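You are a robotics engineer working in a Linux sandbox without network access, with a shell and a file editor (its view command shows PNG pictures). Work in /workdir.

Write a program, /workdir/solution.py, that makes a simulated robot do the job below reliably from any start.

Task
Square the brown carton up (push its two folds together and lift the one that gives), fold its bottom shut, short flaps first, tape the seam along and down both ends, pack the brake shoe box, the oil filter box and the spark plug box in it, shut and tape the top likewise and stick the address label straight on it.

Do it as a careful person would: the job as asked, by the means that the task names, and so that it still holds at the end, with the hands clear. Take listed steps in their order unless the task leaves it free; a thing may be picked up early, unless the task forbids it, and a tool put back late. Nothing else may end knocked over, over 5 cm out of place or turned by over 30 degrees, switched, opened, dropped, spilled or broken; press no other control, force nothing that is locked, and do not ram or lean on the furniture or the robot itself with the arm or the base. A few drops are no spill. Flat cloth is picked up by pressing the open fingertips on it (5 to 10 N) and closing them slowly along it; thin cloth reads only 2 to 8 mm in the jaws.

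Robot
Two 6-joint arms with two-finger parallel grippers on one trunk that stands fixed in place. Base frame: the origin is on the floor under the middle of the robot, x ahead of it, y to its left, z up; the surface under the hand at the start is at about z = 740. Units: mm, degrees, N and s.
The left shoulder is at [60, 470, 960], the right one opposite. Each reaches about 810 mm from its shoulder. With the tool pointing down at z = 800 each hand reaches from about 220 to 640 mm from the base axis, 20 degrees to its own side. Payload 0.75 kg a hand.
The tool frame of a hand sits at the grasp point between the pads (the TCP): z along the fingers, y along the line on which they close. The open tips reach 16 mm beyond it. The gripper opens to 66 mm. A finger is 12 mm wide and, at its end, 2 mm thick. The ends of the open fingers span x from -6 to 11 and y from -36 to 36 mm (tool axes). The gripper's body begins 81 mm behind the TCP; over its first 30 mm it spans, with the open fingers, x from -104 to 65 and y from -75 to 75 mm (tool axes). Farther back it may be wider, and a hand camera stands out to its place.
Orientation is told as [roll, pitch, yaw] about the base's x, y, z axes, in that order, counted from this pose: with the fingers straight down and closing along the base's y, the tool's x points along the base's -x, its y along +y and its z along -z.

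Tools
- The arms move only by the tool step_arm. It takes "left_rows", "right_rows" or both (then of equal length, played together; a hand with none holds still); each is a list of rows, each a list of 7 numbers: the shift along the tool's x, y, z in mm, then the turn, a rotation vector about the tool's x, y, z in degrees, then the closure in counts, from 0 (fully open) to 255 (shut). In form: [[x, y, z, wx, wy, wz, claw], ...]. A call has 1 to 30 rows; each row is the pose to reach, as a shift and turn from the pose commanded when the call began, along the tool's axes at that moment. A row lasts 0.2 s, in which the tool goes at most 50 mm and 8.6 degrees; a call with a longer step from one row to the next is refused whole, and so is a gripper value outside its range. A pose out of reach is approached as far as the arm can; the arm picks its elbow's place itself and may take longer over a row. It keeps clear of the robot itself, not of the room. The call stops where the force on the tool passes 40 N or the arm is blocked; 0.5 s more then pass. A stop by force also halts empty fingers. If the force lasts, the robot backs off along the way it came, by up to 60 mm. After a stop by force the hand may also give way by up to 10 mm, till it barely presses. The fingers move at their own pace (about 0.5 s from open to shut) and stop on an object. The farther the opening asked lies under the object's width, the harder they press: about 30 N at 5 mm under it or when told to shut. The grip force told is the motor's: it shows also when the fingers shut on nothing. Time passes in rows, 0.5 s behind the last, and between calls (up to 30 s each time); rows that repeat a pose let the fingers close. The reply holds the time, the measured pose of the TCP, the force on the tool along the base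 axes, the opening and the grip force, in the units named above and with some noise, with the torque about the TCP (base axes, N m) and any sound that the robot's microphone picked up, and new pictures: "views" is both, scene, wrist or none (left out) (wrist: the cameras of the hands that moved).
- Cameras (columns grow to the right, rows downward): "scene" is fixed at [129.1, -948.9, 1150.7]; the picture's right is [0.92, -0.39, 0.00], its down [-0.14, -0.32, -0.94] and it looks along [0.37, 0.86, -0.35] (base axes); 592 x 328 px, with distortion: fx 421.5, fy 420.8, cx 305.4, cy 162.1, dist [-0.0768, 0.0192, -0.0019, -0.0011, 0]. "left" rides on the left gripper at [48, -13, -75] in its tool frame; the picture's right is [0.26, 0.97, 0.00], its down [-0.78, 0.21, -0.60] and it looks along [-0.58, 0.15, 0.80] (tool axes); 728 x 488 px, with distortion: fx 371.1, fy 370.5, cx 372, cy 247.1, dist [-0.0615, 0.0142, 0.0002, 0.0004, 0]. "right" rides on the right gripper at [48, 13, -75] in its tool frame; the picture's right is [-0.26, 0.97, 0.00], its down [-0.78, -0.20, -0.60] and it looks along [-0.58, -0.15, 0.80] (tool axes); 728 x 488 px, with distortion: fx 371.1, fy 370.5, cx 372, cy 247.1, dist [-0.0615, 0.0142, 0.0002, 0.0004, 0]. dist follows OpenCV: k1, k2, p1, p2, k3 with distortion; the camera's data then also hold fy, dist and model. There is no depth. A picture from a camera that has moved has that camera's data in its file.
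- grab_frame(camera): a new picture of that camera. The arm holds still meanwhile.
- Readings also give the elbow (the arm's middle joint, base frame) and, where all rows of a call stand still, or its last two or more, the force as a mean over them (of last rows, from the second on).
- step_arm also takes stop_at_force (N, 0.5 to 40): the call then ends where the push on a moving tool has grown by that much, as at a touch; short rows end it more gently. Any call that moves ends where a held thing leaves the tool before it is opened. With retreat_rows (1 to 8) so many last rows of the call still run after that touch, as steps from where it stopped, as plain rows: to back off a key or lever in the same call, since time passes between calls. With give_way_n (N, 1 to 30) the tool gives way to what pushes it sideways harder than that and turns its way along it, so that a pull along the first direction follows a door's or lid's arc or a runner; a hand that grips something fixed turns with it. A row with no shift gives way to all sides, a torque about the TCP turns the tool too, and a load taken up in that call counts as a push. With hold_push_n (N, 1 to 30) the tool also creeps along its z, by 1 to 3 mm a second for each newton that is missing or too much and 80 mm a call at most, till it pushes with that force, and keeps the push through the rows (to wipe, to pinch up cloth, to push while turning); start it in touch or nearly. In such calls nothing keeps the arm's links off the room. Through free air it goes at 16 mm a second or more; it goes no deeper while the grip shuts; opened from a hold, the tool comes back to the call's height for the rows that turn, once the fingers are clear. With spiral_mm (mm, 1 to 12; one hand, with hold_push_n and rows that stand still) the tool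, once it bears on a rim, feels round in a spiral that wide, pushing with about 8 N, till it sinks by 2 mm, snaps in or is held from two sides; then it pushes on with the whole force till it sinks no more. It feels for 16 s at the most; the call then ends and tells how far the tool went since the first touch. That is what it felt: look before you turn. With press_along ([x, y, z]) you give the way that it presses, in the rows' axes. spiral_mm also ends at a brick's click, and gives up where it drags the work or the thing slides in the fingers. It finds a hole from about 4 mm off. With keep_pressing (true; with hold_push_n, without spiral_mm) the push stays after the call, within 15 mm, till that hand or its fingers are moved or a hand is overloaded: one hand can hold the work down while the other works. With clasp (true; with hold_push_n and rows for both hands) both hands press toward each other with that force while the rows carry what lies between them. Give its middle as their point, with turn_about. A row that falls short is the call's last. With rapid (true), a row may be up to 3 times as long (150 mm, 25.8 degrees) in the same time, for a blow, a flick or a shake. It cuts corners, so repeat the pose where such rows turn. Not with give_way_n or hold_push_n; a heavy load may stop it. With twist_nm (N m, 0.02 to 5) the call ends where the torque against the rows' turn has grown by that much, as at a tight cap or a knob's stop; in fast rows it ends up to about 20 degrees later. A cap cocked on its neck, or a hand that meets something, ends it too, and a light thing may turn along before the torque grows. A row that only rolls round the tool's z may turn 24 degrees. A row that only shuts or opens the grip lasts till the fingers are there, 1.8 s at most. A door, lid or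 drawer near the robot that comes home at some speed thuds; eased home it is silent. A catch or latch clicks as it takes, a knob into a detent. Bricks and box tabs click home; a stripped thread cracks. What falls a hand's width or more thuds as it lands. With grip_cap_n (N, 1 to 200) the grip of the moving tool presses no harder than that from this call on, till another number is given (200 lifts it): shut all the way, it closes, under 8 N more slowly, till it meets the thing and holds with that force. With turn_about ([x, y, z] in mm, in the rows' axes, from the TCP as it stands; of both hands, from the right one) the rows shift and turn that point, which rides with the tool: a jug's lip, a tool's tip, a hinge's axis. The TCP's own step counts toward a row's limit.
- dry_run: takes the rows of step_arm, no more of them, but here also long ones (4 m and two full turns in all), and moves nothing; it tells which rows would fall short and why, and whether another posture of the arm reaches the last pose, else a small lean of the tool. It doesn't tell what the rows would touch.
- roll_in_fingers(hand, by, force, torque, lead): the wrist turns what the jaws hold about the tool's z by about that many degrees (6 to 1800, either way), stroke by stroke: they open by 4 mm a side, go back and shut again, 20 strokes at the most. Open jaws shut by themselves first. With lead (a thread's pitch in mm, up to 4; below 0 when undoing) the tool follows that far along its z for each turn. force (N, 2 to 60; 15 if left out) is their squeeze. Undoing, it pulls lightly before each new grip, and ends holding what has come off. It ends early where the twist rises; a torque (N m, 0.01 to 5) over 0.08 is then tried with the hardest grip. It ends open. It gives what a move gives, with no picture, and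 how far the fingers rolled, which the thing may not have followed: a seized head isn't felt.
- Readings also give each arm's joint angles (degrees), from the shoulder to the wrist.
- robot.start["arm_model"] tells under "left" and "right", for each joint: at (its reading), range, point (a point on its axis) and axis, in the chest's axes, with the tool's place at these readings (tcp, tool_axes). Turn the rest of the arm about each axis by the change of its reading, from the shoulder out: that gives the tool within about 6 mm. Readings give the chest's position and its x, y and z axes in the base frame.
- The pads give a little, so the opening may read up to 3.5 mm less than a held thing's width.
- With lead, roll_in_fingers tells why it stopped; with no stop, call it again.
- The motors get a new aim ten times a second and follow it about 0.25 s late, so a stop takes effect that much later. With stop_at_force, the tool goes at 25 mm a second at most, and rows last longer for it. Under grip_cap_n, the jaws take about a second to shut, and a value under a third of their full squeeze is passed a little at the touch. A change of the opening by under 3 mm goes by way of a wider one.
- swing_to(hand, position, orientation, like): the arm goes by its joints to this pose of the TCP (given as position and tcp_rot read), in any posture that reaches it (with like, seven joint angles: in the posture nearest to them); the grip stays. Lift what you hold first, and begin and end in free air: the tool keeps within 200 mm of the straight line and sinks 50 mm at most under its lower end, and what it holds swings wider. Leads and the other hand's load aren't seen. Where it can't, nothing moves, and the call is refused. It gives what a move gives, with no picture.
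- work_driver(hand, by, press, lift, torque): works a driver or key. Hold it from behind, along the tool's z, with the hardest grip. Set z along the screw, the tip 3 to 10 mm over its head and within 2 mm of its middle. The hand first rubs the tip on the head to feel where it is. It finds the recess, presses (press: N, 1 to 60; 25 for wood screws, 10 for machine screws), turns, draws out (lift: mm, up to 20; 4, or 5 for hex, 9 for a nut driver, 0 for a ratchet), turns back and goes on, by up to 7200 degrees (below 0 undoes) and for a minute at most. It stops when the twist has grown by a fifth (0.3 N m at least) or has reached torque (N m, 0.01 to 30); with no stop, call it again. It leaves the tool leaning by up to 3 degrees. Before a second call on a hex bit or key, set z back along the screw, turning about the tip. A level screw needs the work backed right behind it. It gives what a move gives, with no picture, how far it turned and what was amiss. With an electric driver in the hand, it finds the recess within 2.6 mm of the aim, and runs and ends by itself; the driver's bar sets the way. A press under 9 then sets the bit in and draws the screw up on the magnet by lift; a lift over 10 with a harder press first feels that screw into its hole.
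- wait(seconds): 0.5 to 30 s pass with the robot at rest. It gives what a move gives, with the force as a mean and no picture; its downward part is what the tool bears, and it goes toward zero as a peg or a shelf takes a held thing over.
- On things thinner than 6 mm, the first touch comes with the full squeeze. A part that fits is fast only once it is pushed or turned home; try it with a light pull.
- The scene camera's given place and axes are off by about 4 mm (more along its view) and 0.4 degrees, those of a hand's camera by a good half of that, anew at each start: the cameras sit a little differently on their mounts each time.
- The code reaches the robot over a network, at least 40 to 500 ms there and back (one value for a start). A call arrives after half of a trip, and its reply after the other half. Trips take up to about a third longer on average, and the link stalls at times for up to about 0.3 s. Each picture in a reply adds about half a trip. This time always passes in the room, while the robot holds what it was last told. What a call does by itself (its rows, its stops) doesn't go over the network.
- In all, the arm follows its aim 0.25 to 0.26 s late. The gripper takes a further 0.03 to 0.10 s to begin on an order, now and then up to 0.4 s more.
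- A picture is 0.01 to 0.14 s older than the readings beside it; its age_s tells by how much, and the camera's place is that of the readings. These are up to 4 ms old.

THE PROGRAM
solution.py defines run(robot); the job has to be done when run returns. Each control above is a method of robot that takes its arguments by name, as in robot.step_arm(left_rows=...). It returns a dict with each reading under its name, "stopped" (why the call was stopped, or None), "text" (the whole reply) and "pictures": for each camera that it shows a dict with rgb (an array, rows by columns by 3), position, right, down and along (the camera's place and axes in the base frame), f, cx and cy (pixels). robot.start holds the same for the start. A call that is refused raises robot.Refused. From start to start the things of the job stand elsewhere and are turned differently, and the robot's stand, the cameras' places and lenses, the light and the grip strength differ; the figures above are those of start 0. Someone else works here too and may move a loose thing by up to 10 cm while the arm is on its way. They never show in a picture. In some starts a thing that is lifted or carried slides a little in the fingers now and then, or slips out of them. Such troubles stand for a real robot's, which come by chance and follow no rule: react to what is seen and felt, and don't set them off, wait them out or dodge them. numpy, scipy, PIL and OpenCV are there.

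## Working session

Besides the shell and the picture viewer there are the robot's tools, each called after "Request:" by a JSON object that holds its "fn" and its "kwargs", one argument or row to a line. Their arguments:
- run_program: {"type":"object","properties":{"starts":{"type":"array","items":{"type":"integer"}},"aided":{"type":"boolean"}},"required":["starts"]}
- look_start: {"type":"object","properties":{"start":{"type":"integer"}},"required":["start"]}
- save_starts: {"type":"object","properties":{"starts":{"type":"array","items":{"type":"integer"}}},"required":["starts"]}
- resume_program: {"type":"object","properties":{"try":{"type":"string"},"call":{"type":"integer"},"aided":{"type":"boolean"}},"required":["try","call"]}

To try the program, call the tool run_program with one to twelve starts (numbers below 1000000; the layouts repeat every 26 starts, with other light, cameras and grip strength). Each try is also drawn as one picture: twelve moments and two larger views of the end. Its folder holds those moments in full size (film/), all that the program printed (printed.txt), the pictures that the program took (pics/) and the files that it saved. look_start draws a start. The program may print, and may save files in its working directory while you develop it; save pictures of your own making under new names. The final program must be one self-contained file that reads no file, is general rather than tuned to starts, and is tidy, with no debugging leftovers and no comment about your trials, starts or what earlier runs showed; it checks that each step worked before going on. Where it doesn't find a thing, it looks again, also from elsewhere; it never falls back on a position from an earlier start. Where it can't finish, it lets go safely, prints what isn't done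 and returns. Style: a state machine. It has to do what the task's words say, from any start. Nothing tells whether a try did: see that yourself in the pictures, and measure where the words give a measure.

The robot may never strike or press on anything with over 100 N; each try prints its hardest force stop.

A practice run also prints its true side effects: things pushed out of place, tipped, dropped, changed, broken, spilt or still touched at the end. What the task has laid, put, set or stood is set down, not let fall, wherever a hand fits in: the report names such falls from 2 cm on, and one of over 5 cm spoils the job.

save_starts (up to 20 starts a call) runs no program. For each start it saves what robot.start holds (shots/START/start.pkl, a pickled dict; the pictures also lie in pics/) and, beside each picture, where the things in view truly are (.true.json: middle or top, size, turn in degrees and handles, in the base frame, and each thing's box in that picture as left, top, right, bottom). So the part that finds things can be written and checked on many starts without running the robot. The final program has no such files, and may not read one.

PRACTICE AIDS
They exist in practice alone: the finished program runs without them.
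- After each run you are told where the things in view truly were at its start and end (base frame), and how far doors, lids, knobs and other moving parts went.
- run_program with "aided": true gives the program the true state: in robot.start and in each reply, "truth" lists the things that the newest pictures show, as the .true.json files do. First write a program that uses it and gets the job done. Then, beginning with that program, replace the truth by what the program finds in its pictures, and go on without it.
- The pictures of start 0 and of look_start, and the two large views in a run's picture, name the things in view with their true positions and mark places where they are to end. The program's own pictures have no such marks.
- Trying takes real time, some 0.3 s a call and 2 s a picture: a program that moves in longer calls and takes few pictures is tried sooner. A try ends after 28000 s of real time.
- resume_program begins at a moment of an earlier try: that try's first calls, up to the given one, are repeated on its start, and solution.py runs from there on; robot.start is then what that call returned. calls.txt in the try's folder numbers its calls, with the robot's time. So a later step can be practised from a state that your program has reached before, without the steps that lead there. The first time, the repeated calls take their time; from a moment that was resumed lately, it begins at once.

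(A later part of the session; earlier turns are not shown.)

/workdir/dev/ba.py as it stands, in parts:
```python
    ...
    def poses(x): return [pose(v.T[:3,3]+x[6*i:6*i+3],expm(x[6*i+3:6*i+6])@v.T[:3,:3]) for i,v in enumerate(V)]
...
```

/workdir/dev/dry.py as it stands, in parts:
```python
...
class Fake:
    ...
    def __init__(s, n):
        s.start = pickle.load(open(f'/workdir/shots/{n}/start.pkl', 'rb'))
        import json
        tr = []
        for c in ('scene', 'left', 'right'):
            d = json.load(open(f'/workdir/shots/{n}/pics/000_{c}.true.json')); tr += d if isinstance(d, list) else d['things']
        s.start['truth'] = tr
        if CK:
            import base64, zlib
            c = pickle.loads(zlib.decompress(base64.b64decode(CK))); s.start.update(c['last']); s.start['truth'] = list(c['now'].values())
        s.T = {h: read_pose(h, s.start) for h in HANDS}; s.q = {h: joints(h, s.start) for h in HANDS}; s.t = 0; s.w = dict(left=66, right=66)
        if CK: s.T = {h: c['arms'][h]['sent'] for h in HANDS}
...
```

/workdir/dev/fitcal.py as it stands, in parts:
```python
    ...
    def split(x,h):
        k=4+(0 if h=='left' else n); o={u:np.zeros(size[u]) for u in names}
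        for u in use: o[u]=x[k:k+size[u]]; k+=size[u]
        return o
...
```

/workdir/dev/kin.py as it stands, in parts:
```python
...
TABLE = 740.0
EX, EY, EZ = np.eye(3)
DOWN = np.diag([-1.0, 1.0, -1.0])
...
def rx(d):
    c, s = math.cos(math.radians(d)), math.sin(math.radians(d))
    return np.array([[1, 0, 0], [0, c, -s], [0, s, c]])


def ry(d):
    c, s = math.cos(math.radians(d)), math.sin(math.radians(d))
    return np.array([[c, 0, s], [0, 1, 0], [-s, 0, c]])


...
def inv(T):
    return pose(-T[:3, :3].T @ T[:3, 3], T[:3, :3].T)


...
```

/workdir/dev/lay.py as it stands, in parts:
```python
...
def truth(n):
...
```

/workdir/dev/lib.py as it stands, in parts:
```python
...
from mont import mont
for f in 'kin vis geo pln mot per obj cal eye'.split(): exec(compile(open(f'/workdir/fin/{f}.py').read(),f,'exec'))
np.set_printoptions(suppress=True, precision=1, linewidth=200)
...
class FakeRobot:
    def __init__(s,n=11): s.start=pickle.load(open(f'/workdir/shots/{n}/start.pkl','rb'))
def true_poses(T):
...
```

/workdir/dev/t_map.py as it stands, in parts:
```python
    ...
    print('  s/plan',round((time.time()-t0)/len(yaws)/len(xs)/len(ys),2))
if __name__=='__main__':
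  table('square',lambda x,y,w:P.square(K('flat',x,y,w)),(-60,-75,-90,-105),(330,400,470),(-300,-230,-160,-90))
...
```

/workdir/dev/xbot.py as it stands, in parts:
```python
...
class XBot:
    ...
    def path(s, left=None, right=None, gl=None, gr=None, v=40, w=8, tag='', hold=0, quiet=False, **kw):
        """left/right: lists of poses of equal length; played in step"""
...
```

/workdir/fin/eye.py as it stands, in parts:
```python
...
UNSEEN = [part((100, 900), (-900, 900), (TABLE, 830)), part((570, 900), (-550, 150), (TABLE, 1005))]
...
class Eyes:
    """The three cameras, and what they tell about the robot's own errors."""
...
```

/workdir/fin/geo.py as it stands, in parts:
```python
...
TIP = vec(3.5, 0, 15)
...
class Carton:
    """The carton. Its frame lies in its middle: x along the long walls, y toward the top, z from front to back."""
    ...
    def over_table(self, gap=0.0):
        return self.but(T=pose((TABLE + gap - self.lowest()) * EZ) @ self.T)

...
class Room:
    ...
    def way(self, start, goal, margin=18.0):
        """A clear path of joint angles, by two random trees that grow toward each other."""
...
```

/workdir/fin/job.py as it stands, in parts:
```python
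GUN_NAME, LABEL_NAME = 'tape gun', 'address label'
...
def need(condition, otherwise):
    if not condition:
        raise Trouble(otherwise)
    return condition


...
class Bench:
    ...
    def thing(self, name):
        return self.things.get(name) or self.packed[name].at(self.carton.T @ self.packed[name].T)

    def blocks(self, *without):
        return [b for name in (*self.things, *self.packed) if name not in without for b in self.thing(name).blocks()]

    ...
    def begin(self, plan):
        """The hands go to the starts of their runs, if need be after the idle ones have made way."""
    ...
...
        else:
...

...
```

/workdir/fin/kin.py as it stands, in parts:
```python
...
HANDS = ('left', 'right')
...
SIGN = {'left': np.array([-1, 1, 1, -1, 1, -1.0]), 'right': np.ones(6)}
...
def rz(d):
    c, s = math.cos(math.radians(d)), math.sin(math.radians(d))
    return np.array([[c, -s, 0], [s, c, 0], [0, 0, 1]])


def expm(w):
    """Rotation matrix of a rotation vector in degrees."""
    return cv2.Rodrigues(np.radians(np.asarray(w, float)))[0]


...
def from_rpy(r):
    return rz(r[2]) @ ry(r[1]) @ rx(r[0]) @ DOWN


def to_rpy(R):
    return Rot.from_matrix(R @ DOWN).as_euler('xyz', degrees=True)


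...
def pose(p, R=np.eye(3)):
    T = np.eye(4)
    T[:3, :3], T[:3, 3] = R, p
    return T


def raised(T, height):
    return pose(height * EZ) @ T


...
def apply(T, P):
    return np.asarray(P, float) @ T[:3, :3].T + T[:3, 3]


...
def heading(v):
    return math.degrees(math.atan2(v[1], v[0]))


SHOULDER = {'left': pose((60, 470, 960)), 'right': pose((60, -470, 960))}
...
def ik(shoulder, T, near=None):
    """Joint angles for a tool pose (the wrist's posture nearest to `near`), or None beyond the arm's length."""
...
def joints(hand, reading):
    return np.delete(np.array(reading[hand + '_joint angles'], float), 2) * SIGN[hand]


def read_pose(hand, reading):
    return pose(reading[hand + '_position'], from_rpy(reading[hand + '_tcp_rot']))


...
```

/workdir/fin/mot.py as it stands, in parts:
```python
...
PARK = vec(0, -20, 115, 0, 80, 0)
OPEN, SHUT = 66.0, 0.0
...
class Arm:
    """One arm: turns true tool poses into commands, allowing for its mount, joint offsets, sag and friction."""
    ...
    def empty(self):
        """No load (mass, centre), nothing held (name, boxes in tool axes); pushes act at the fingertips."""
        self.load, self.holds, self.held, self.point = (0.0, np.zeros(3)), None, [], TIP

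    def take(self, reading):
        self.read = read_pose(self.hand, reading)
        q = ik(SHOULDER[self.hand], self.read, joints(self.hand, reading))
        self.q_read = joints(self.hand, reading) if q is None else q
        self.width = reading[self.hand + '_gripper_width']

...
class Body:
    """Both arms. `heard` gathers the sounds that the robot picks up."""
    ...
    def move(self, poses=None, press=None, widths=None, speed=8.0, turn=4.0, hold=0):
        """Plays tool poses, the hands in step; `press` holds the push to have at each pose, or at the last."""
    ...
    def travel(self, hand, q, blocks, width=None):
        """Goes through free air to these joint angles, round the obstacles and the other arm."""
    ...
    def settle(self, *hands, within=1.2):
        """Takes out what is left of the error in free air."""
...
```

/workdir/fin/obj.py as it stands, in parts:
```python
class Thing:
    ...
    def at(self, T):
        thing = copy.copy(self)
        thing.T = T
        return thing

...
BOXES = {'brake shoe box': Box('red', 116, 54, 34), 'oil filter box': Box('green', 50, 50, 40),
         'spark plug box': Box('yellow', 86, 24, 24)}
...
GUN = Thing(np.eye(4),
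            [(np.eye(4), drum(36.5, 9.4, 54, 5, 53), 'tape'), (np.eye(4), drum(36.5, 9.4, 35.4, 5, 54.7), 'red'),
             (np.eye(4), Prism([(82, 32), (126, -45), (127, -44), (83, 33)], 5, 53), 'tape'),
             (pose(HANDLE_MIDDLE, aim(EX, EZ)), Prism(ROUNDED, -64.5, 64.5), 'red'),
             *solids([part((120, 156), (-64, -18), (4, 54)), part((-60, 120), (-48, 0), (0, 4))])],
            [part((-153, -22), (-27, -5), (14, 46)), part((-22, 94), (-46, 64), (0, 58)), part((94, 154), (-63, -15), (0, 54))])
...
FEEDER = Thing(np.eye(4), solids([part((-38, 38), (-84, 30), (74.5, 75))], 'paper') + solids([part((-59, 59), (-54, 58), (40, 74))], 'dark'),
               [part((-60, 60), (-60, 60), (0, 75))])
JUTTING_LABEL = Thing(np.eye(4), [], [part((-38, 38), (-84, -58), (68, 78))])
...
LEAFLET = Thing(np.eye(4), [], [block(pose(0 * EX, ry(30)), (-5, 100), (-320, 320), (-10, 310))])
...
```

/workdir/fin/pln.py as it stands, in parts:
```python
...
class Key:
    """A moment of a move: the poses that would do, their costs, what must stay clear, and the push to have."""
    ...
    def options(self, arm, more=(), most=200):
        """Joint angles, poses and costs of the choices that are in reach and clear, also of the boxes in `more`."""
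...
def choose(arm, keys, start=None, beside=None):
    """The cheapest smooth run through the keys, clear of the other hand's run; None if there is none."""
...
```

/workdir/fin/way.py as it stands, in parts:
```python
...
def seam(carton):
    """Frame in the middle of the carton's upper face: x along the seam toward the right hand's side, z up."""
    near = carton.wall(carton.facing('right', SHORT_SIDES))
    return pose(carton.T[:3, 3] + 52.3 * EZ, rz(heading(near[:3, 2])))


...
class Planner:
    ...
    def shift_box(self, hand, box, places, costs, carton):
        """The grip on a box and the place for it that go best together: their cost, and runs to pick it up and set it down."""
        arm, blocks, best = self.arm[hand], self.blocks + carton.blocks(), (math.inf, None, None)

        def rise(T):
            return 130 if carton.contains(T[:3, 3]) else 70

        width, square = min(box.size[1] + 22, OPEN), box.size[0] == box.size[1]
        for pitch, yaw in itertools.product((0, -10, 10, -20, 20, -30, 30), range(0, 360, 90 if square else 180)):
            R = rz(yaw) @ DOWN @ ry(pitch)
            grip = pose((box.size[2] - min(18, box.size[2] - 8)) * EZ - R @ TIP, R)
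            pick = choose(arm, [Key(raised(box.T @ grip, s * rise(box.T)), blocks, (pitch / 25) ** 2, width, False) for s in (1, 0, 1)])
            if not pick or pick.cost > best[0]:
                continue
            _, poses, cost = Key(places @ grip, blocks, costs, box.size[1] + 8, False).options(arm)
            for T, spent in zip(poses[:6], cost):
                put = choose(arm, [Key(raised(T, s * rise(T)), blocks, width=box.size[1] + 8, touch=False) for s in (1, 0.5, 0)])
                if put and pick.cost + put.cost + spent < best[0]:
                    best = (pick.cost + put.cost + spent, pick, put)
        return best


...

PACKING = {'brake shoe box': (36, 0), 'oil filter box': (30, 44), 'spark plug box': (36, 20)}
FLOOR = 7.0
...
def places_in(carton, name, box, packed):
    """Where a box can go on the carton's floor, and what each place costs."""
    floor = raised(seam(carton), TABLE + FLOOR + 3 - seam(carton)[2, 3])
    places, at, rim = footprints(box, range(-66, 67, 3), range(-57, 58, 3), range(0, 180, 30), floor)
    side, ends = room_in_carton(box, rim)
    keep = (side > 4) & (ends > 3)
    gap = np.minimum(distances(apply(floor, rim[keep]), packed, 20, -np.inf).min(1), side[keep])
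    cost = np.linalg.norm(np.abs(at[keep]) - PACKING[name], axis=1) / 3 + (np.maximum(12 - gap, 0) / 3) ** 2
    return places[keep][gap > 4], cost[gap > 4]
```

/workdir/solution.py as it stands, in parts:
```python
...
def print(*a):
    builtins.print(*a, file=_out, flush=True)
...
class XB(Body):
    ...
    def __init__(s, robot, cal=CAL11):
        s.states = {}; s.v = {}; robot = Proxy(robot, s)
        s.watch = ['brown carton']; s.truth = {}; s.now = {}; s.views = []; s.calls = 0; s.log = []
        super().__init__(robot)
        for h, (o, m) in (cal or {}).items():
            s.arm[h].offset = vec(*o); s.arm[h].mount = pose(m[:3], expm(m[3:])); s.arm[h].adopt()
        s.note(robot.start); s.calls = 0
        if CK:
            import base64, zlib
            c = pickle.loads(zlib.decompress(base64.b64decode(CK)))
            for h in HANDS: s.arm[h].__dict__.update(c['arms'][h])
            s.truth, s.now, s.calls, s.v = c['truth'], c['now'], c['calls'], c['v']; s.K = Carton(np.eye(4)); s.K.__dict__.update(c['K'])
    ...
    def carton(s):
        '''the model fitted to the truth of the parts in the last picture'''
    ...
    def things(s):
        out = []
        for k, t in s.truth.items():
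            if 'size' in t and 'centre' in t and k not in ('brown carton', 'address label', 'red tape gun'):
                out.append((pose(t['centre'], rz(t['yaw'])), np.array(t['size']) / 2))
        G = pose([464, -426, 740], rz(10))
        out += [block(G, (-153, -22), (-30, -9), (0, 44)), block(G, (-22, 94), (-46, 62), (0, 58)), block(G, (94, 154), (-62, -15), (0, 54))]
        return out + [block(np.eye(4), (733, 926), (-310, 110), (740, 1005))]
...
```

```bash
                return views
        raise Trouble('the carton is not to be seen')

    def approach(self, plan):
        """Goes to the start of a plan for the carton, and sees that the carton is still there."""
        self.begin(plan)
        views, around = [self.eyes.look('scene')], solids(self.blocks(*self.packed))
        _, here = fit_carton(views, self.carton, around)
        if here.support < 0.5:
            carton, there = fit_carton(views, self.carton, around, 130)
            if there.support > max(0.55, here.support + 0.2) and apart(carton.T, self.carton.T)[0] > 15:
                self.carton = carton
                raise Trouble('the carton has been moved')

    def search(self, name):
        """Looks for a thing on the table or in the carton, first where it was."""
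        thing, around = self.thing(name), solids(self.blocks(name) + self.carton.blocks())
        for target in (thing.T[:3, 3], self.carton.T[:3, 3], vec(380, 250 if name in BOXES else -500, TABLE)):
            hands = [hand for hand, arm in self.arm.items() if not arm.press.any() and not arm.holds]
            views = self.views_of(target, hands, sides={hand: side + EZ for hand, side in GLANCE_FROM.items()})
            if name in BOXES:
                barred = [(self.gun_home[:3, 3], 200)]
                tries = [find_box(views, box, around, barred) for box in (BOXES[name], *BOXES[name].tumbled())]
            else:
                tries = [locate(views, thing, around, 130, range(-40, 41, 10))]
            found, fit = max(tries, key=lambda pair: pair[1].count * pair[1].support)
            if fit.support > 0.45 and fit.count > 20:
                return self.note(name, found)
        raise Trouble(f'the {name} is not to be seen')

    def note(self, name, thing):
        self.things.pop(name, None)
        self.packed.pop(name, None)
        if name in BOXES and self.carton.contains(thing.T[:3, 3]):
            self.packed[name] = thing.at(inv(self.carton.T) @ raised(thing.T, TABLE + FLOOR - thing.T[2, 3]))
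        else:
            self.things[name] = thing

    def sight(self, name, hand):
        """The hand's camera tells where exactly a thing is; gives the shift from where it was thought to be, or None."""
        before = self.thing(name)
        thing, fit = locate([self.eyes.look(hand)], before, solids(self.blocks(name) + self.carton.blocks()))
        if fit.support < 0.45 or fit.count < 15:
            return None
        self.note(name, thing)
        return thing.T @ inv(before.T)

    def close_in(self, name, hand, run):
        """Goes to the start of a run that takes hold of a thing, and gives its poses for where the thing proves to be."""
        self.begin({hand: need(run, f'the {name} is out of reach')})
        shift = self.sight(name, hand)
        if shift is None:
            self.search(name)
            raise Trouble(f'the {name} has been moved')
        return shift @ np.array(run.poses)

    def spots(self, carton, near, yaws):
        """Places where the carton would stand clear, with what speaks against each, the best first."""
        blocks, found = self.blocks(*self.packed), []
        for dx, dy, yaw in itertools.product(range(-80, 81, 20), range(-140, 101, 20), yaws):
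            there = carton.moved(*(near + (dx, dy)), carton.yaw + wrap(yaw - carton.yaw, 180))
            gap = min(there.gap(blocks), self.on_table(there.T[:3, 3]) - 85)
            if gap > 10:
                found.append((math.hypot(dx, dy) / 20 + abs(yaw - yaws[0]) / 5 + max(0, 45 - gap) / 5, there))
        return sorted(found, key=lambda pair: pair[0])

    def best_spot(self, carton, steps, near, yaws):
        tried = ((against + effort(steps, there), there) for against, there in self.spots(carton, near, yaws)[:150])
        good = list(itertools.islice((pair for pair in tried if pair[0] < math.inf), 4))
        return min(need(good, 'there is no place where the arms can work on the carton'), key=lambda pair: pair[0])[1]

    def arrange(self, steps, near, yaws):
        """Slides the carton to where the steps can be done, unless they can be done where it is."""
        for _ in range(3):
            if effort(steps, self.carton) < math.inf:
                return
            self.slide_to(self.best_spot(self.carton, steps, near, yaws))
        raise Trouble('the carton does not get to where the arms can work on it')

    def slide_to(self, goal, turn=None):
        """Slides the carton, with a new pair of walls between the fingertips for each quarter turn."""
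        start = self.carton.yaw
        turn = wrap(goal.yaw - start) if turn is None else turn
        cuts = sorted((yaw for yaw in range(-585, 586, 90) if 14 < (yaw - start) * np.sign(turn) < abs(turn) - 14), reverse=bool(turn < 0))
        pivot = max(self.spots(self.carton, TAPING_SPOT, [0])[:12] or [(0, goal)], key=lambda pair: self.swing_room(pair[1]) - 2 * pair[0])[1]
        for yaw in (*cuts, start + turn):
            there = pivot if yaw in cuts else goal
            leg = wrap(yaw - self.carton.yaw)
            plan = self.planner(*self.packed).slide(self.carton, *there.T[:2, 3], leg)
            self.approach(plan)
            count = len(plan['left'].poses)
            self.body.play(plan, 1, 2, speed=5)
            self.body.play(plan, 3, count - 3)
            self.carton = self.carton.moved(*there.T[:2, 3], yaw)
            self.body.play(plan, count - 2, count - 1)
        self.glance()

    def swing_room(self, carton):
        """How much room the carton has to turn where it stands, as far as that matters."""
        column = carton.T[:3, 3] * (1, 1, 0) + np.outer((770, 810, 850), EZ)
        return distances(column, [*self.blocks(*self.packed), ROBOT_STAND], 165, -np.inf).min()

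    def tip_over(self, end, steps, near, yaws):
        """Lifts the carton, turns it with that end up and sets it down where the steps can be done."""
        turned = next(tippings(self.carton, end, *self.carton.T[:2, 3], 0))[-1].over_table()
        goal = self.best_spot(turned, steps, near, yaws)
        turn = wrap(goal.yaw - turned.yaw)
        for x, y, turn in ((*goal.T[:2, 3], turn * (abs(turn) < 50)), (*TAPING_SPOT, 0), (*self.carton.T[:2, 3], 0)):
            tried = [(self.planner().carry(path), path) for path in tippings(self.carton, end, x, y, turn)]
            plan, path = min(tried, key=lambda pair: cost_of(pair[0]))
            if plan:
                break
        self.approach(plan)
        count = len(plan['left'].poses)
        self.body.play(plan, 1, 2, speed=4, hold=2)
        self.body.play(plan, 3, count - 4, speed=10)
        self.carton = path[-1].over_table()
        self.body.play(plan, count - 3, count - 1, speed=4)
        self.glance()
        need(end * self.carton.T[2, 1] > 0.9, 'the carton has not come to stand on its end')

    def move_box(self, name, places, costs):
        """Takes a box from above and sets it down at the best of these places."""
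        box = self.thing(name)
        tried = [(*self.planner(name).shift_box(hand, box, places, costs, self.carton), hand) for hand in HANDS]
        _, pick, put, hand = min(tried, key=lambda option: option[0])
        need(pick, f'there is no way to bring the {name} to its place')
        pick.widths[0] = OPEN
        arm, (over, at, up) = self.arm[hand], self.close_in(name, hand, pick)
        self.body.move({hand: blend(at, over, 0.4)}, widths={hand: pick.widths[1]})
        self.body.settle(hand)
        self.body.move({hand: at}, speed=5)
        box = self.thing(name)
        need(abs(self.body.grip(hand, SHUT) - box.size[1]) < 7, f'the fingers have missed the {name}')
        held = box.at(inv(at) @ box.T)
        arm.holds, arm.held, arm.load = name, held.blocks(), (0.1, 10 * EZ)
        self.note(name, box.at(put.poses[-1] @ held.T))
        landed, kept = self.thing(name), self.packed if name in self.packed else self.things
        kept[name] = Thing(kept[name].T, [], [])
        try:
            self.body.move({hand: up})
            self.begin({hand: put})
            need(arm.width > box.size[1] - 7, f'the {name} has slipped out of the fingers')
            self.body.move({hand: put.poses[1]})
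            self.body.settle(hand)
            self.body.move({hand: put.poses[2]}, speed=5)
        finally:
            self.note(name, landed.at(raised(landed.T, TABLE - landed.T[2, 3])))
        arm.empty()
        self.body.grip(hand, put.widths[2])
        self.body.move({hand: put.poses[0]})
        self.body.grip(hand, OPEN)
        if self.sight(name, hand) is None:
            self.search(name)

    def take_gun(self):
        arm = self.arm['right']
        pick = self.planner(GUN_NAME).pick_gun(self.things[GUN_NAME].T)
        if pick:
            pick.widths[0] = OPEN
        over, at, *lift = self.close_in(GUN_NAME, 'right', pick)
        self.body.move({'right': blend(at, over, 0.5)}, widths={'right': 54})
        self.body.settle('right')
        self.body.move({'right': at}, speed=6)
        need(16 < self.body.grip('right', SHUT) < 28, 'the fingers have missed the tape gun')
        self.gun_home, arm.holds, arm.load = self.things.pop(GUN_NAME).T, GUN_NAME, (0.25, 0 * EZ)
        self.body.move({'right': lift[:-1]}, speed=10)
        arm.load = (0.46, 110 * EZ)
        self.body.move({'right': lift[-1]}, speed=10)
        self.see_gun(vec(-100, 0, 29, self.hold[3], 0), (8, 0.6, 5, 8, 5))

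    def see_gun(self, hold, doubt=(5, 0.6, 3, 3, 3)):
        """The right hand's camera tells how the gun sits in the fingers."""
        arm = self.arm['right']
        need(arm.width > 14, 'the tape gun has slipped out of the fingers')
        found, fit = fit_hold(self.eyes.look('right'), arm.actual, arm.width, hold, doubt)
        self.hold = found if fit.count > 20 else hold
        arm.held, arm.point = GUN.at(gun_in_hand(self.hold)).blocks(), apply(gun_in_hand(self.hold), ROLLER)

    def carry_gun(self, goal):
        blocks = self.carton.blocks() + self.arm['left'].blocks()
        run = need(self.planner().carry_gun(goal, self.hold, blocks), 'there is no way for the tape gun')
        self.body.move({'right': run.poses}, speed=16, turn=5)
        self.body.settle('right')
        self.see_gun(self.hold)

    def lay_gun(self):
        arm = self.arm['right']
        self.carry_gun(gun_tipped(self.gun_home, 70, 45))
        run = need(self.planner().lay_gun(self.gun_home, self.hold, arm.q), 'there is no way to lay the tape gun down')
        self.body.move({'right': run.poses[0]})
        arm.load = (0.25, 0 * EZ)
        self.body.move({'right': run.poses[1:]}, speed=10)
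        arm.empty()
        self.things[GUN_NAME] = GUN.at(self.gun_home)
        self.body.grip('right', OPEN)
        self.body.move({'right': raised(arm.goal, 80)}, speed=12)
        if self.sight(GUN_NAME, 'right') is None:
            self.search(GUN_NAME)

    def lift_off(self, hand, height=30.0):
        self.body.move(press={hand: NO_PUSH})
        self.body.move({hand: raised(self.arm[hand].goal, height)})

    def feel_table(self, plan):
        """Each hand, over the table at its run's second pose, touches it; the run is raised or lowered to suit."""
        poses = {hand: run.poses[1] for hand, run in plan.items()}

        def height(T):
            return min(apply(T, (x, 0, 15))[2] for x in (-1.5, 8.5)) - TABLE

        for depth in (4, 8, 12):
            self.body.move({hand: raised(T, -height(T) - depth) for hand, T in poses.items()}, speed=2, hold=1)
            if all(self.arm[hand].lag()[2] > 2 for hand in plan):
                break
        for hand, run in plan.items():
            level = height(self.arm[hand].actual)
            run.poses = [raised(T, level) for T in run.poses]


class Job(Bench):
    """The state machine. Each state does one step, checks it and gives the next; after trouble it is entered again."""

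    def __init__(self, robot):
        super().__init__(robot)
        self.strips = {BOTTOM: [], TOP: []}

    @property
    def end(self):
        return TOP if self.carton.T[2, 1] > 0 else BOTTOM

    def survey(self):
        views = []
        self.body.travel('right', PARK, UNSEEN, OPEN)
        for hand in HANDS:
            for q in SURVEY[hand]:
                self.body.travel(hand, vec(*q), UNSEEN, OPEN)
                views.append(self.eyes.look(hand))
            self.body.travel(hand, PARK, UNSEEN)
        views.append(self.eyes.look('scene'))
        self.eyes.learn_cameras(views)
        flat = FLAT.at(pose((*thickest(views, 'card', TABLE + 8, 240), TABLE), rz(-60)))
        things = {'carton': locate(views[-1:], flat, (), 80, range(-90, 90, 10), 12)[0]}
        self.eyes.calibrate(views, things, (70, 45, 25, 14), 14)
        things[GUN_NAME], things['label feeder'] = find_gun(views)[0], find_feeder(views)[0]
        for name, box in BOXES.items():
            things[name] = find_box(views, box, (), [(things[GUN_NAME].T[:3, 3], 200)])[0]
        need(self.eyes.calibrate(views, things, (20, 12, 8, 5, 3, 3), 7) > 0.55, 'the pictures do not agree')
        self.carton = Carton(things.pop('carton').T).over_table()
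        self.things, self.gun_home, self.edges = things, things[GUN_NAME].T, find_table(views)
        things[LABEL_NAME] = JUTTING_LABEL.at(things['label feeder'].T)
        things['leaflet'] = find_leaflet(views) or LEAFLET.at(pose((590, -200, TABLE)))
        for name in (GUN_NAME, 'label feeder', *BOXES):
            if locate(views, things[name])[1].support < 0.4:
                self.search(name)
        return self.make_room

    def make_room(self):
        """Boxes that lie where the carton or the hands will be are set aside."""
        fold = apply(self.carton.T, (-235, 0, 0))[:2]
        zones = [(TAPING_SPOT, 175), (PACKING_SPOT, 165), (fold, 105), (SQUARING_SPOT + (0, 235), 105)]

        def freedom(points):
            return np.min([np.linalg.norm(points[..., :2] - middle, axis=-1) - radius for middle, radius in zones], 0)

        for name, box in BOXES.items():
            if freedom(apply(self.things[name].T, footprints(box, [0], [0], [0], np.eye(4))[2])).min() < 0:
                places, _, rim = footprints(box, range(230, 561, 20), range(150, 451, 20), range(0, 180, 30), pose((TABLE + 3) * EZ))
                rim = rim + TABLE * EZ
                gap = distances(rim, self.blocks(name) + [ROBOT_STAND], 70, -np.inf).min(1)
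                keep = (freedom(rim).min(1) > 10) & (self.on_table(rim).min(1) > 20) & (gap > 28)
                cost = (70 - gap) / 6 + np.linalg.norm(places[:, :2, 3] - (360, 280), axis=1) / 40
                self.move_box(name, places[keep], cost[keep])
                return self.make_room
        return self.square

    def square(self):
        for _ in range(5):
            plan = self.planner().square(self.carton)
            if self.carton.shear > 15 or cost_of(plan) < 25 and abs(self.carton.yaw + 93) < 14:
                break
            self.drag_flat()
        self.approach(plan)
        self.body.play(plan, 1, 1, speed=5)
        self.body.settle(*HANDS, within=0.8)
        if self.carton.shear < 15:
            self.feel_table(plan)
        count = len(plan['left'].poses)
        self.body.play(plan, 1, 4, speed=4)
        self.body.play(plan, 5, count - 6, speed=6, turn=3, hold=10)
        self.body.play(plan, count - 5, count - 1, speed=6, turn=3)
        front, yaw = self.carton.wall('front')[:3, 3], self.carton.yaw
        shapes = [Carton(pose(front, rz(yaw)) @ pose(ry(-shear) @ vec(75, 0, 0)), shear).over_table() for shear in (88, 2, 30, 60)]
        self.carton = shapes[0]
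        views = self.views_of(front + 60 * EZ)
        fits = [fit_carton(views, shape, solids(self.blocks()), 50) for shape in shapes]
        self.carton, fit = max(fits, key=lambda pair: pair[1].support)
        if fit.support < 0.6:
            self.glance()
        need(self.carton.shear > 78, 'the carton has not stayed square')
        return self.stand

    def drag_flat(self):
        """Draws the flat carton toward a place where it can be squared up."""
        planner = self.planner()
        goal = self.best_spot(self.carton, [planner.square], SQUARING_SPOT, (-93, -87, -99))
        goal = goal.moved(*goal.T[:2, 3], -93 + wrap(goal.yaw + 93, 180))
        here, turn = self.carton.T[:2, 3], wrap(goal.yaw - self.carton.yaw)
        legs = [(*(here + far * (goal.T[:2, 3] - here)), share * turn, hands) for far, share, hands in
                ((1, 1, HANDS), (1, 0.5, HANDS), (0.5, 0.5, HANDS), (0.5, 0.25, HANDS), (1, 0, ['right']), (0.5, 0, ['right']))]
        plan, leg = next(((plan, leg) for leg in legs for plan in [planner.drag(self.carton, *leg)] if plan), (None, None))
        self.approach(plan)
        count = len(plan['right'].poses)
        self.body.play(plan, 1, 1, speed=4, hold=2)
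        self.body.play(plan, 2, count - 2, speed=7)
        self.carton = self.carton.moved(leg[0], leg[1], self.carton.yaw + leg[2])
        self.body.move(press=dict.fromkeys(plan, NO_PUSH))
        self.body.play(plan, count - 1, count - 1)
        self.glance()

    def taping(self, end):
        """The steps that the next strip of tape takes, the cheapest to plan first."""
        planner, done = self.planner(GUN_NAME, *self.packed), len(self.strips[end])
        steps = [lambda k: planner.tape(k.folded(SIDES, end, 90), STRIP_STARTS[done], self.hold),
                 lambda k: planner.brace(k.folded(SIDES, end, 90))]
        planner_with_gun = self.planner(*self.packed)
        return steps + [planner_with_gun.hold if done else lambda k: planner_with_gun.long_flaps(k.folded(SHORT_SIDES, end, 88), end)]

    def shutting(self, end):
        return self.taping(end) + [lambda k: self.planner(*self.packed).short_flaps(k, end)]

    def stand(self):
        if self.carton.T[2, 1] > -0.9:
            self.tip_over(BOTTOM, self.shutting(BOTTOM), TAPING_SPOT, TAPING_YAWS)
        return self.fold_short

    def fold_short(self):
        end = self.end
        self.arrange(self.shutting(end), TAPING_SPOT, TAPING_YAWS)
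        plan = self.planner(*self.packed).short_flaps(self.carton, end)
        self.approach(plan)
        self.body.play(plan, 1, 7, speed=7)
        self.carton = self.carton.folded(SHORT_SIDES, end, 88)
        with contextlib.suppress(Stopped):
            self.body.play(plan, 8, 8, widths=dict.fromkeys(HANDS, 17), speed=7, hold=2)
        pinched = max(arm.width for arm in self.arm.values()) < 30
        with contextlib.suppress(Stopped):
            self.body.move({h: run.poses[7] for h, run in plan.items()}, dict.fromkeys(HANDS, NO_PUSH), dict.fromkeys(HANDS, OPEN), speed=7)
        self.body.move({h: [run.poses[6], raised(run.poses[6], 30)] for h, run in plan.items()}, dict.fromkeys(HANDS, NO_PUSH), speed=10)
        self.glance()
        need(pinched, 'a short flap has not been folded far enough')
        return self.fold_long

    def fold_long(self):
        end = self.end
        self.arrange(self.taping(end), TAPING_SPOT, TAPING_YAWS)
        plan = self.planner(*self.packed).long_flaps(self.carton.folded(SHORT_SIDES, end, 88), end)
        self.approach(plan)
        self.body.play(plan, 1, 4, speed=6)
        if max(arm.lag() @ -unit(arm.press) for arm in self.arm.values()) > 22:
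            self.let_go()
            self.glance()
            return self.fold_short
        self.body.play(plan, 5, 7, speed=6)
        self.carton = self.carton.folded(SIDES, end, 90)
        need(max(arm.lag()[2] for arm in self.arm.values()) < 12, 'the long flaps do not lie flat')
        self.lift_off('right', 60)
        return self.tape

    def tape(self):
        """One strip, from the top over the edge that faces the right hand and down that wall."""
        end = self.end
        if not self.arm['left'].press.any():
            if not self.strips[end]:
                return self.fold_long
            self.arrange(self.taping(end), TAPING_SPOT, TAPING_YAWS)
            plan = self.planner(*self.packed).hold(self.carton)
            self.approach(plan)
            self.body.play(plan, 1, 2, speed=5)
        face, first = seam(self.carton), STRIP_STARTS[len(self.strips[end])]
        stages, ahead = strip(first), face[:3, 0]

        def roll(stage, braced=False, **how):
            poses, pushes = [], []
            for x, z, lean, down, inward in stages[stage]:
                play = self.hold[4] if (self.hold[4] > 0) == bool(down) else PLAY if down else -PLAY
                poses.append(gun_on(face, x, z, lean) @ inv(gun_in_hand(np.append(self.hold[:4], play))))
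                pushes.append(-down * EZ - inward * ahead)
            self.hold = np.append(self.hold[:4], play)
            against = {'left': [-push - 0.3 * np.linalg.norm(push) * EZ for push in pushes]} if braced else {}
            self.body.move({'right': poses}, {'right': pushes, **against}, **how)

        self.take_gun()
        self.hold[4] = -PLAY
        need(self.planner(*self.packed).tape(self.carton, first, self.hold), 'the tape gun does not reach the seam as it hangs')
        self.carry_gun(gun_on(face, *stages['hover'][0][:3]))
        self.body.hears('rip')
        roll('land', speed=4, turn=2)
        for stage in ('along', 'to the edge'):
            self.see_gun(self.hold)
            roll(stage, speed=4)
        need(self.body.hears('rip'), 'no tape has come off the roll')
        roll('over', speed=4, turn=2)
        self.see_gun(self.hold)
        roll('round', speed=3)
        self.lift_off('left')
        brace = self.planner(*self.packed).brace(self.carton)
        self.begin(brace)
        self.body.play(brace, 1, 1, speed=5)
        roll('down', True, speed=3)
        on_wall = self.body.hears('rip')
        roll('cut', True, speed=4, turn=2)
        self.body.move(press=dict.fromkeys(HANDS, NO_PUSH))
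        roll('away', speed=6)
        cut = self.body.hears('snap')
        self.body.play(brace, 0, 0)
        self.lay_gun()
        self.glance()
        need(on_wall and cut, 'the tape has not gone down the end')
        self.strips[end].append(self.carton.facing('right', SHORT_SIDES))
        return self.turn if len(self.strips[end]) == 1 else self.flip if end == BOTTOM else self.label

    def turn(self):
        """Half a turn brings the other end of the seam round to the right hand."""
        if self.carton.facing('right', SHORT_SIDES) in self.strips[self.end] or abs(wrap(self.carton.yaw - TAPING_YAWS[0], 180)) > 40:
            untaped = next(side for side in SHORT_SIDES if side not in self.strips[self.end])
            yaw = TAPING_YAWS[0] + 180 * (untaped == 'left')
            goal = self.best_spot(self.carton.moved(*self.carton.T[:2, 3], yaw), self.taping(self.end), TAPING_SPOT, TAPING_YAWS)
            self.slide_to(goal)
            return self.turn
        return self.tape

    def packing(self):
        planner = self.planner(*self.packed)
        return [planner.reach_inside, planner.spread]

    def flip(self):
        if self.carton.T[2, 1] < 0.9:
            self.tip_over(TOP, self.packing(), PACKING_SPOT, (-100, -90, -110))
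        return self.spread

    def spread(self):
        self.arrange(self.packing(), PACKING_SPOT, (-100, -90, -110))
        plan = self.planner(*self.packed).spread(self.carton)
        self.approach(plan)
        self.body.play(plan, 1, 8, speed=7)
        self.carton = self.carton.folded(LONG_SIDES, TOP, -35)
        self.glance()
        need(max(self.carton.flaps[side, TOP] for side in LONG_SIDES) < -18, 'the long flaps have not stayed apart')
        return self.pack

    def pack(self):
        for name in BOXES:
            box = self.thing(name)
            rim = apply(inv(seam(self.carton)) @ box.T, footprints(box, [0], [0], [0], np.eye(4))[2])
            if name not in self.packed or room_in_carton(box, rim)[1].min() < -4:
                others = [b for mate in self.packed if mate != name for b in self.thing(mate).blocks()]
                self.move_box(name, *places_in(self.carton, name, box, others))
                return self.pack
        return self.fold_short

    def labelling(self, carton):
        """The best way to fetch the label and lay it on one half of the top: its runs, the hand, the grip and the place."""
        planner, best = self.planner(LABEL_NAME, *self.packed), None
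        for grip, hand in itertools.product(itertools.product((0, -15, 15, -30, 30), (1, -1)), HANDS):
            pinch = planner.pinch_label(hand, self.things['label feeder'].T @ LABEL, grip, carton)
            for side in (-35, 35) if pinch and pinch.cost < cost_of(best and best[0]) else ():
                place = seam(carton) @ pose((0, side, 0), rz(180 * (hand == 'right')))
                lay = planner.lay_label(hand, place, grip, carton)
                if lay and cost_of({**lay, 'pinch': pinch}) < cost_of(best and best[0]):
                    best = ({**lay, 'pinch': pinch}, hand, grip, place)
        return best

    def label(self):
        self.arrange([lambda k: (self.labelling(k) or [None])[0]], TAPING_SPOT - (0, 40), (-100, -90, -110, -80))
        feeder = self.things['label feeder']
        views = self.views_of(apply(feeder.T @ LABEL, (-30, 0, 0)), ['left'], (220, 280, 340), {'left': vec(-0.5, 0.3, 0.8)})
        feeder, fit = locate(views[:1], feeder, solids(self.carton.blocks()))
        if fit.support > 0.35:
            self.things['label feeder'] = feeder
        plan, hand, grip, place = need(self.labelling(self.carton), 'the label is out of reach')
        pinch, mate, arm = {hand: plan['pinch']}, other(hand), self.arm[hand]
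        self.begin(pinch)
        self.body.play(pinch, 1, 1)
        self.body.settle(hand)
        self.body.play(pinch, 2, 2, speed=4)
        self.body.grip(hand, SHUT)
        self.body.play(pinch, 3, 5, speed=5)
        self.things.pop(LABEL_NAME, None)
        arm.holds, arm.held = LABEL_NAME, [part((-35, 42), (-30, 30), (15, 110))]
        bring, press = {hand: plan[hand]}, {mate: plan[mate]}
        self.begin(bring)
        self.body.play(bring, 1, 1, speed=5)
        arm.empty()
        self.body.grip(hand, 12)
        self.body.travel(mate, plan[mate].q[1], self.blocks() + self.carton.blocks(), SHUT)
        self.body.settle(mate)
        self.body.play(press, 2, 3, speed=5)
        self.body.play(bring, 3, 5, speed=4)
        self.body.play(press, 4, 5)
        self.body.travel(hand, PARK, self.blocks() + self.carton.blocks())
        for x in (-42, 45):
            dab = self.planner().dab(mate, apply(place, (x, 0, 0)), self.carton)
            self.begin(dab)
            self.body.play(dab, 1, 4, speed=5)
        views = self.glance()
        stuck, fit = locate(views[:-1], STUCK_LABEL.at(place), (), 30, range(-20, 21, 5), 5)
        need(fit.support > 0.5, 'the label is not to be seen on the carton')
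        return self.finish

    def finish(self):
        self.park()

    def let_go(self):
        """Ends all pushes, draws the hands back and puts down what they hold."""
        self.body.move(press=dict.fromkeys(HANDS, NO_PUSH))
        for hand, arm in self.arm.items():
            if arm.holds in BOXES or not arm.holds and arm.width > 5:
                arm.empty()
                self.body.grip(hand, min(arm.width + 12, OPEN))
            with contextlib.suppress(NoWay):
                self.body.move({hand: [raised(arm.goal, 6) @ pose(-8 * EZ), raised(arm.goal, 45) @ pose(-20 * EZ)]})
        if self.arm['right'].holds == GUN_NAME:
            self.see_gun(np.append(self.hold[:4], -PLAY))
            self.lay_gun()

    def run(self, state):
        troubles = {}
        while state:
            try:
                state = self.enter(state)
            except Trouble as why:
                print(f'{state.__name__}: {why}')
                troubles[state] = troubles.get(state, 0) + 1
                with contextlib.suppress(Trouble):
                    self.let_go()
                    if self.carton:
                        self.glance()
                if troubles[state] > 3:
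                    print(f'Not done: {state.__name__} and what follows it.')
                    return

    def enter(self, state):
        return state()


def run(robot):
    job = Job(robot)
    job.run(job.survey)
E
```

```text
(no output)
```

```bash
cd /workdir; cat > dev/build.sh <<'E'
#!/bin/bash
# build.sh [extra dev files] -> solution.py
cd /workdir/fin; cat kin.py vis.py geo.py pln.py mot.py per.py cal.py obj.py eye.py way.py job.py > /tmp/core.py
cd /workdir/dev; cat /tmp/core.py "$@" > ../solution.py; python3 -m py_compile ../solution.py
E
chmod +x dev/build.sh
cat > dev/dry2.py <<'E'
# kinematic dry run with stubbed perception: dry2.py starts...
import sys,os,pickle,time,traceback,json,types
os.environ['OMP_NUM_THREADS']=os.environ['OPENBLAS_NUM_THREADS']='1'
for f in 'kin vis geo pln mot per cal obj eye way job'.split(): exec(compile(open(f'/workdir/fin/{f}.py').read(),f'/workdir/fin/{f}.py','exec'))
np.set_printoptions(suppress=True, precision=1, linewidth=200)
VERB='-v' in sys.argv
class Fake:
    class Refused(Exception): pass
    def __init__(s,n):
        s.start=pickle.load(open(f'/workdir/shots/{n}/start.pkl','rb')); s.n=s.pics=s.t=0
        s.T={h:read_pose(h,s.start) for h in HANDS}; s.q={h:joints(h,s.start) for h in HANDS}; s.w=dict(left=66,right=66)
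    def reply(s):
        s.n+=1; r=dict(stopped=None,text='')
        for h in HANDS:
            r[h+'_position']=s.T[h][:3,3]; r[h+'_tcp_rot']=to_rpy(s.T[h][:3,:3]); r[h+'_gripper_width']=s.w[h]; r[h+'_joint angles']=np.insert(s.q[h]*SIGN[h],2,0)
        return r
    def step_arm(s,left_rows=None,right_rows=None):
        for h,rows in (('left',left_rows),('right',right_rows)):
            if rows:
                a=s.job.arm[h]; T0=s.T[h]
                for r in rows:
                    s.T[h]=T0@pose(r[:3],expm(r[3:6])); q=ik(SHOULDER[h],s.T[h],s.q[h]); s.q[h]=s.q[h] if q is None else q
                s.w[h]=max(66*(1-rows[-1][6]/255),s.job.between if s.job.between and h==s.job.who else 0)
        s.t+=.2*len(left_rows or right_rows)+.8; return s.reply()
    def swing_to(s,hand,position,orientation,like):
        s.T[hand]=pose(position,from_rpy(orientation)); s.q[hand]=np.delete(like,2)*SIGN[hand]; return s.reply()
GOOD=types.SimpleNamespace(support=.9,count=99)
fit_carton=lambda v,k,a,r=0:(k,GOOD); locate=lambda v,t,*a:(t,GOOD); fit_hold=lambda v,T,w,h,d:(np.append(h[:4],h[4] or -6.5),GOOD)
Body.settle=lambda s,*a,**k:None; Body.hears=lambda s,x:True; Arm.lag=lambda s:np.zeros(3)
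def look(s,c): s.body.robot.pics+=1
Eyes.look=look
def layout(n):
    T={}
    for c in ('left','right','scene'):
        d=json.load(open(f'/workdir/shots/{n}/pics/000_{c}.true.json'))
        for t in (d if isinstance(d,list) else d['things']): T[t['name']]=t
    p=f'/workdir/dev/truth/{n}.pkl'
    if os.path.exists(p): T.update(pickle.load(open(p,'rb')))
    return T
class Dry(Job):
    between=who=None
    def survey(s):
        T=layout(s.n); P=lambda t,off=0:pose([*t['centre'][:2],740],rz(t['yaw']))@pose([off,0,0])
        s.carton=Carton(P(T['brown carton'],75)).over_table(); F=P(T['label feeder'])
        s.things={GUN_NAME:GUN.at(P(T['red tape gun'])),'label feeder':FEEDER.at(F),LABEL_NAME:JUTTING_LABEL.at(F),**{b:BOXES[b].at(P(T[b])) for b in BOXES}}
        if 'leaflet' in T: s.things['leaflet']=LEAFLET.at(P(T['leaflet'])@pose((0,-96,0),rz(90)))
        s.gun_home=s.things[GUN_NAME].T; a,b=T.get('edges',(max(190,F[0,3]-320),F[1,3]+330))
        s.edges=[pose((a,0,740),rz(180)),pose((0,b,740),rz(90))]
        for h in HANDS: s.body.travel(h,PARK,UNSEEN,OPEN)
        return s.make_room
    def feel_table(s,plan): pass
    def close_in(s,name,hand,run):
        r=super().close_in(name,hand,run); s.between,s.who=(22 if name==GUN_NAME else BOXES[name].size[1]),hand
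        if name in BOXES: s.line+=f'({name[0]}{hand[0]})'
        return r
    def sight(s,name,hand): s.between=None; return np.eye(4)
    def slide_to(s,g): s.line+=f'[slide {g.T[0,3]:.0f},{g.T[1,3]:.0f},{g.yaw:.0f}]'; super().slide_to(g)
    def drag_flat(s): super().drag_flat(); g=s.carton; s.line+=f'[drag {g.T[0,3]:.0f},{g.T[1,3]:.0f},{g.yaw:.0f}]'
    def tip_over(s,*a): super().tip_over(*a); g=s.carton; s.line+=f'[to {g.T[0,3]:.0f},{g.T[1,3]:.0f},{g.yaw:.0f}]'
    def enter(s,state):
        t=time.time(); s.line+=' '+state.__name__[:7]
        try: return state()
        finally:
            if time.time()-t>25: s.line+=f'<{time.time()-t:.0f}s>'
def one(n):
    R=Fake(n); J=R.job=Dry(R); J.n=n; J.line=''; t=time.time(); st=J.survey
    try:
        while st: st=J.enter(st)
        J.line+=' OK'
    except Exception as e:
        tb=traceback.extract_tb(sys.exc_info()[2]); J.line+=f'\n   FAIL {e!r} '+'>'.join(f'{f.name}:{f.lineno}' for f in tb[2:])
        pickle.dump((J.carton.T,J.carton.flaps),open(f'/tmp/fail{n}.pkl','wb'))
    line=J.line.replace(' survey make_ro',' ').replace(' make_ro','').replace(' fold_sh fold_lo tape',' F').replace(' turn tape','')
    print(n,line,f'| calls {R.n} pics {R.pics} sim {R.t:.0f} cpu {time.time()-t:.0f}',flush=True); return J
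if __name__=='__main__':
    from multiprocessing import Pool
    def job(n): one(n)
    with Pool(2) as p: p.map(job,[int(a) for a in sys.argv[1:] if a[0]!='-'],1)
E
mkdir -p dev/truth; python3 - <<'E'
import pickle
ed={0:(200,350),1:(304,350),21:(256,350),17:(188,398),13:(188,446),10:(192,446),5:(192,494),22:(312,450),2:(192,446),6:(304,502),12:(196,498),20:(252,498)}
for n in ed:
    T=pickle.load(open(f'/workdir/runs/051_start{n}/truth.pkl','rb')); T['edges']=ed[n]; pickle.dump(T,open(f'/workdir/dev/truth/{n}.pkl','wb'))
E
cd dev; timeout 500 python3 dry2.py 11 0
```

```text
11  (bl)(sl) square[drag 370,-110,-93] stand[to 400,-90,-107] F turn[slide 400,-90,73] flip[to 380,10,80] spread pack(bl) pack
   FAIL Trouble('there is no way to bring the oil filter box to its place') pack:540>move_box:209>need:11 | calls 185 pics 50 sim 607 cpu 41
0  (bl)(ol)(sl) square[drag 410,-286,-75][drag 350,-270,-93] stand[to 340,-150,-107] F turn[slide 360,-170,73] flip[to 340,-10,80] spread pack(bl) pack
   FAIL Trouble('there is no way to bring the oil filter box to its place') pack:540>move_box:209>need:11 | calls 208 pics 54 sim 683 cpu 42
```

```bash
cd /workdir/dev; cat > /tmp/t.py <<'E'
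__name__='x'
exec(open('/workdir/dev/dry2.py').read())
J=one(11); K=J.carton; F=seam(K)
print(apply(inv(F),J.thing('brake shoe box').T[:3,3]), heading((inv(F)@J.thing('brake shoe box').T)[:3,0]))
name='oil filter box'; box=J.thing(name); pl,c=places_in(K,name,box,J.thing('brake shoe box').blocks()); print(len(pl), [apply(inv(F),p[:3,3]) for p in pl[np.argsort(c)[:3]]])
blocks=J.blocks(name)+K.blocks()
for pitch in (0,-20,20):
  for yaw in (0,90,180,270):
    R=rz(yaw)@DOWN@ry(pitch); grip=pose(22*EZ-R@TIP,R)
    pick=choose(J.arm['left'],[Key(raised(box.T@grip,z),blocks,0,66,False) for z in (70,0)])
    q,T,cost=Key(pl@grip,blocks,c,58,False).options(J.arm['left']); print(pitch,yaw,pick and round(pick.cost),len(q),len(q) and (cost[0].round(),apply(inv(F),T[0][:3,3])))
E
python3 /tmp/t.py
```

```text
11  (bl)(sl) square[drag 370,-110,-93] stand[to 400,-90,-107] F turn[slide 400,-90,73] flip[to 380,10,80] spread pack(bl) pack
   FAIL Trouble('there is no way to bring the oil filter box to its place') pack:540>move_box:209>need:11 | calls 185 pics 50 sim 607 cpu 38
[ 24.    6.  -97.6] 90.0
0 []
0 0 2 0 0
0 90 1 0 0
0 180 1 0 0
0 270 1 0 0
-20 0 5 0 0
-20 90 1 0 0
-20 180 2 0 0
-20 270 1 0 0
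20 0 3 0 0
20 90 1 0 0
20 180 2 0 0
20 270 1 0 0
```

```bash
cd /workdir/fin; cat > /tmp/ed.py <<'E'
class Ed:
    def __init__(s,f): s.f='/workdir/fin/'+f if '/' not in f else f; s.s=open(s.f).read()
    def rep(s,a,b,n=1):
        assert a in s.s,a
        s.s=s.s.replace(a,b,n); return s
    def between(s,a,b,new):
        i=s.s.index(a); j=s.s.index(b,i) if b else len(s.s); s.s=s.s[:i]+new+s.s[j:]; return s
    def __enter__(s): return s
    def __exit__(s,e,*a):
        if e is None: open(s.f,'w').write(s.s)
E
cp /tmp/ed.py /workdir/dev/ed.py; cd /workdir/dev; python3 - <<'E'
from ed import Ed
with Ed('way.py') as e:
    e.between("        width, square = min(box.size[1] + 22","            pick = choose(",'''        width, rolls = min(box.size[1] + 22, OPEN), (0, -6, 6, -12, 12)
        places = np.concatenate([places @ pose(box.size[1] / 2 * abs(math.radians(roll)) * EZ, rx(roll)) for roll in rolls])
        costs = np.concatenate([costs + (roll / 7) ** 2 for roll in rolls])
        frames = [box.T @ pose(0 * EX, rz(turn)) for turn in ((0, 90) if box.size[0] == box.size[1] else (0,))]
        for pitch, frame, yaw in itertools.product((0, -10, 10, -20, 20, -30, 30), frames, (0, 180)):
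            R = rz(yaw) @ DOWN @ ry(pitch)
            grip = pose((box.size[2] - min(18, box.size[2] - 8)) * EZ - R @ TIP, R)
''')
    e.rep("raised(box.T @ grip, s * rise(box.T))","raised(frame @ grip, s * rise(frame))")
    e.rep("axis=1) / 3 + (np.maximum(12 - gap","axis=1) * haste + (np.maximum(12 - gap")
    e.rep("    cost = np.linalg.norm(np.abs(at[keep]) - PACKING[name]","    *best, haste = PACKING[name]\n    cost = np.linalg.norm(np.abs(at[keep]) - best")
    e.rep("PACKING = {'brake shoe box': (36, 0), 'oil filter box': (30, 44), 'spark plug box': (36, 20)}",
      "# Where each box best goes, along and across the carton, to leave room for the next; and the cost of each mm off.\nPACKING = {'brake shoe box': (37, 0, 2.0), 'oil filter box': (28, 44, 1.0), 'spark plug box': (30, 25, 0.1)}")
with Ed('job.py') as e:
    e.rep("        return [b for name in (*self.things","        without += tuple(arm.holds for arm in self.arm.values())\n        return [b for name in (*self.things")
    e.between("        self.note(name, box.at(put.poses[-1] @ held.T))","        if self.sight(name, hand) is None:",'''        try:
            self.body.move({hand: up})
            self.begin({hand: put})
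            need(arm.width > box.size[1] - 7, f'the {name} has slipped out of the fingers')
            self.body.move({hand: put.poses[1]})
            self.body.settle(hand)
            self.body.move({hand: put.poses[2]}, speed=5)
        except Trouble:
            if arm.width > box.size[1] - 7:
                self.body.move({hand: raised(arm.goal, 20)})
                self.body.travel(hand, pick.q[2], self.blocks() + self.carton.blocks())
                self.body.move({hand: [up, raised(at, 2)]})
            raise
        landed = put.poses[2] @ held.T
        along = max(landed[:3, :2].T, key=lambda axis: -abs(axis[2])) if box.size[0] == box.size[1] else landed[:3, 0]
        self.note(name, box.at(pose((*landed[:2, 3], TABLE), rz(heading(along)))))
        arm.empty()
        self.body.grip(hand, put.widths[2])
        self.body.move({hand: put.poses[0]})
        self.body.grip(hand, OPEN)
''')
    e.rep("        along = max(landed[:3, :2].T, key=lambda axis: -abs(axis[2])) if box.size[0] == box.size[1] else landed[:3, 0]\n","").rep("rz(heading(along))","rz(heading(landed[:3, 0]))")
with Ed('/workdir/dev/dry2.py') as e:
    e.rep("    def sight(s,name,hand): s.between=None;","    def sight(s,name,hand):\n        if name in s.packed: T=inv(seam(s.carton))@s.thing(name).T; s.line+=f'<{T[0,3]:.0f},{T[1,3]:.0f},{heading(T[:3,0])%180:.0f}>'\n        s.between=None;")
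E
timeout 580 python3 dry2.py 11 0 1 21 17 13
```

```text
0  (bl)(ol)(sl) square[drag 410,-286,-75][drag 350,-270,-93] stand[to 340,-150,-107] F turn[slide 360,-170,73] flip[to 340,-10,80] spread pack(bl)<-36,-6,90> pack(ol)<27,27,90> pack
   FAIL Trouble('there is no way to bring the spark plug box to its place') pack:544>move_box:210>need:11 | calls 221 pics 54 sim 724 cpu 43
1  (bl)
   FAIL Trouble('there is no way to bring the spark plug box to its place')om:359>move_box:210>need:11 | calls 17 pics 0 sim 39 cpu 1
11  (bl)(sl) square[drag 370,-110,-93] stand[to 400,-90,-107] F turn[slide 400,-90,73] flip[to 380,10,80] spread pack(bl)<36,6,90> pack(ol)<-30,27,90> pack
   FAIL Trouble('there is no way to bring the spark plug box to its place') pack:544>move_box:210>need:11 | calls 196 pics 50 sim 639 cpu 43
17  (bl)(sl) square
   FAIL Trouble('there is no place where the arms can work on the carton') square:368>drag_flat:60>drag_flat:392>best_spot:153>need:11 | calls 30 pics 0 sim 74 cpu 3
13  (bl)
   FAIL Trouble('there is no way to bring the spark plug box to its place')om:359>move_box:210>need:11 | calls 15 pics 0 sim 33 cpu 1
21  (bl)(ol)(sl) square[drag 370,-190,-87] stand[to 380,-130,-101] F turn[slide 380,-130,79] flip[to 380,10,80] spread pack(bl)<-36,-6,90> pack(ol)<27,27,0> pack
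   FAIL Trouble('there is no way to bring the spark plug box to its place') pack:544>move_box:210>need:11 | calls 209 pics 50 sim 684 cpu 43
```

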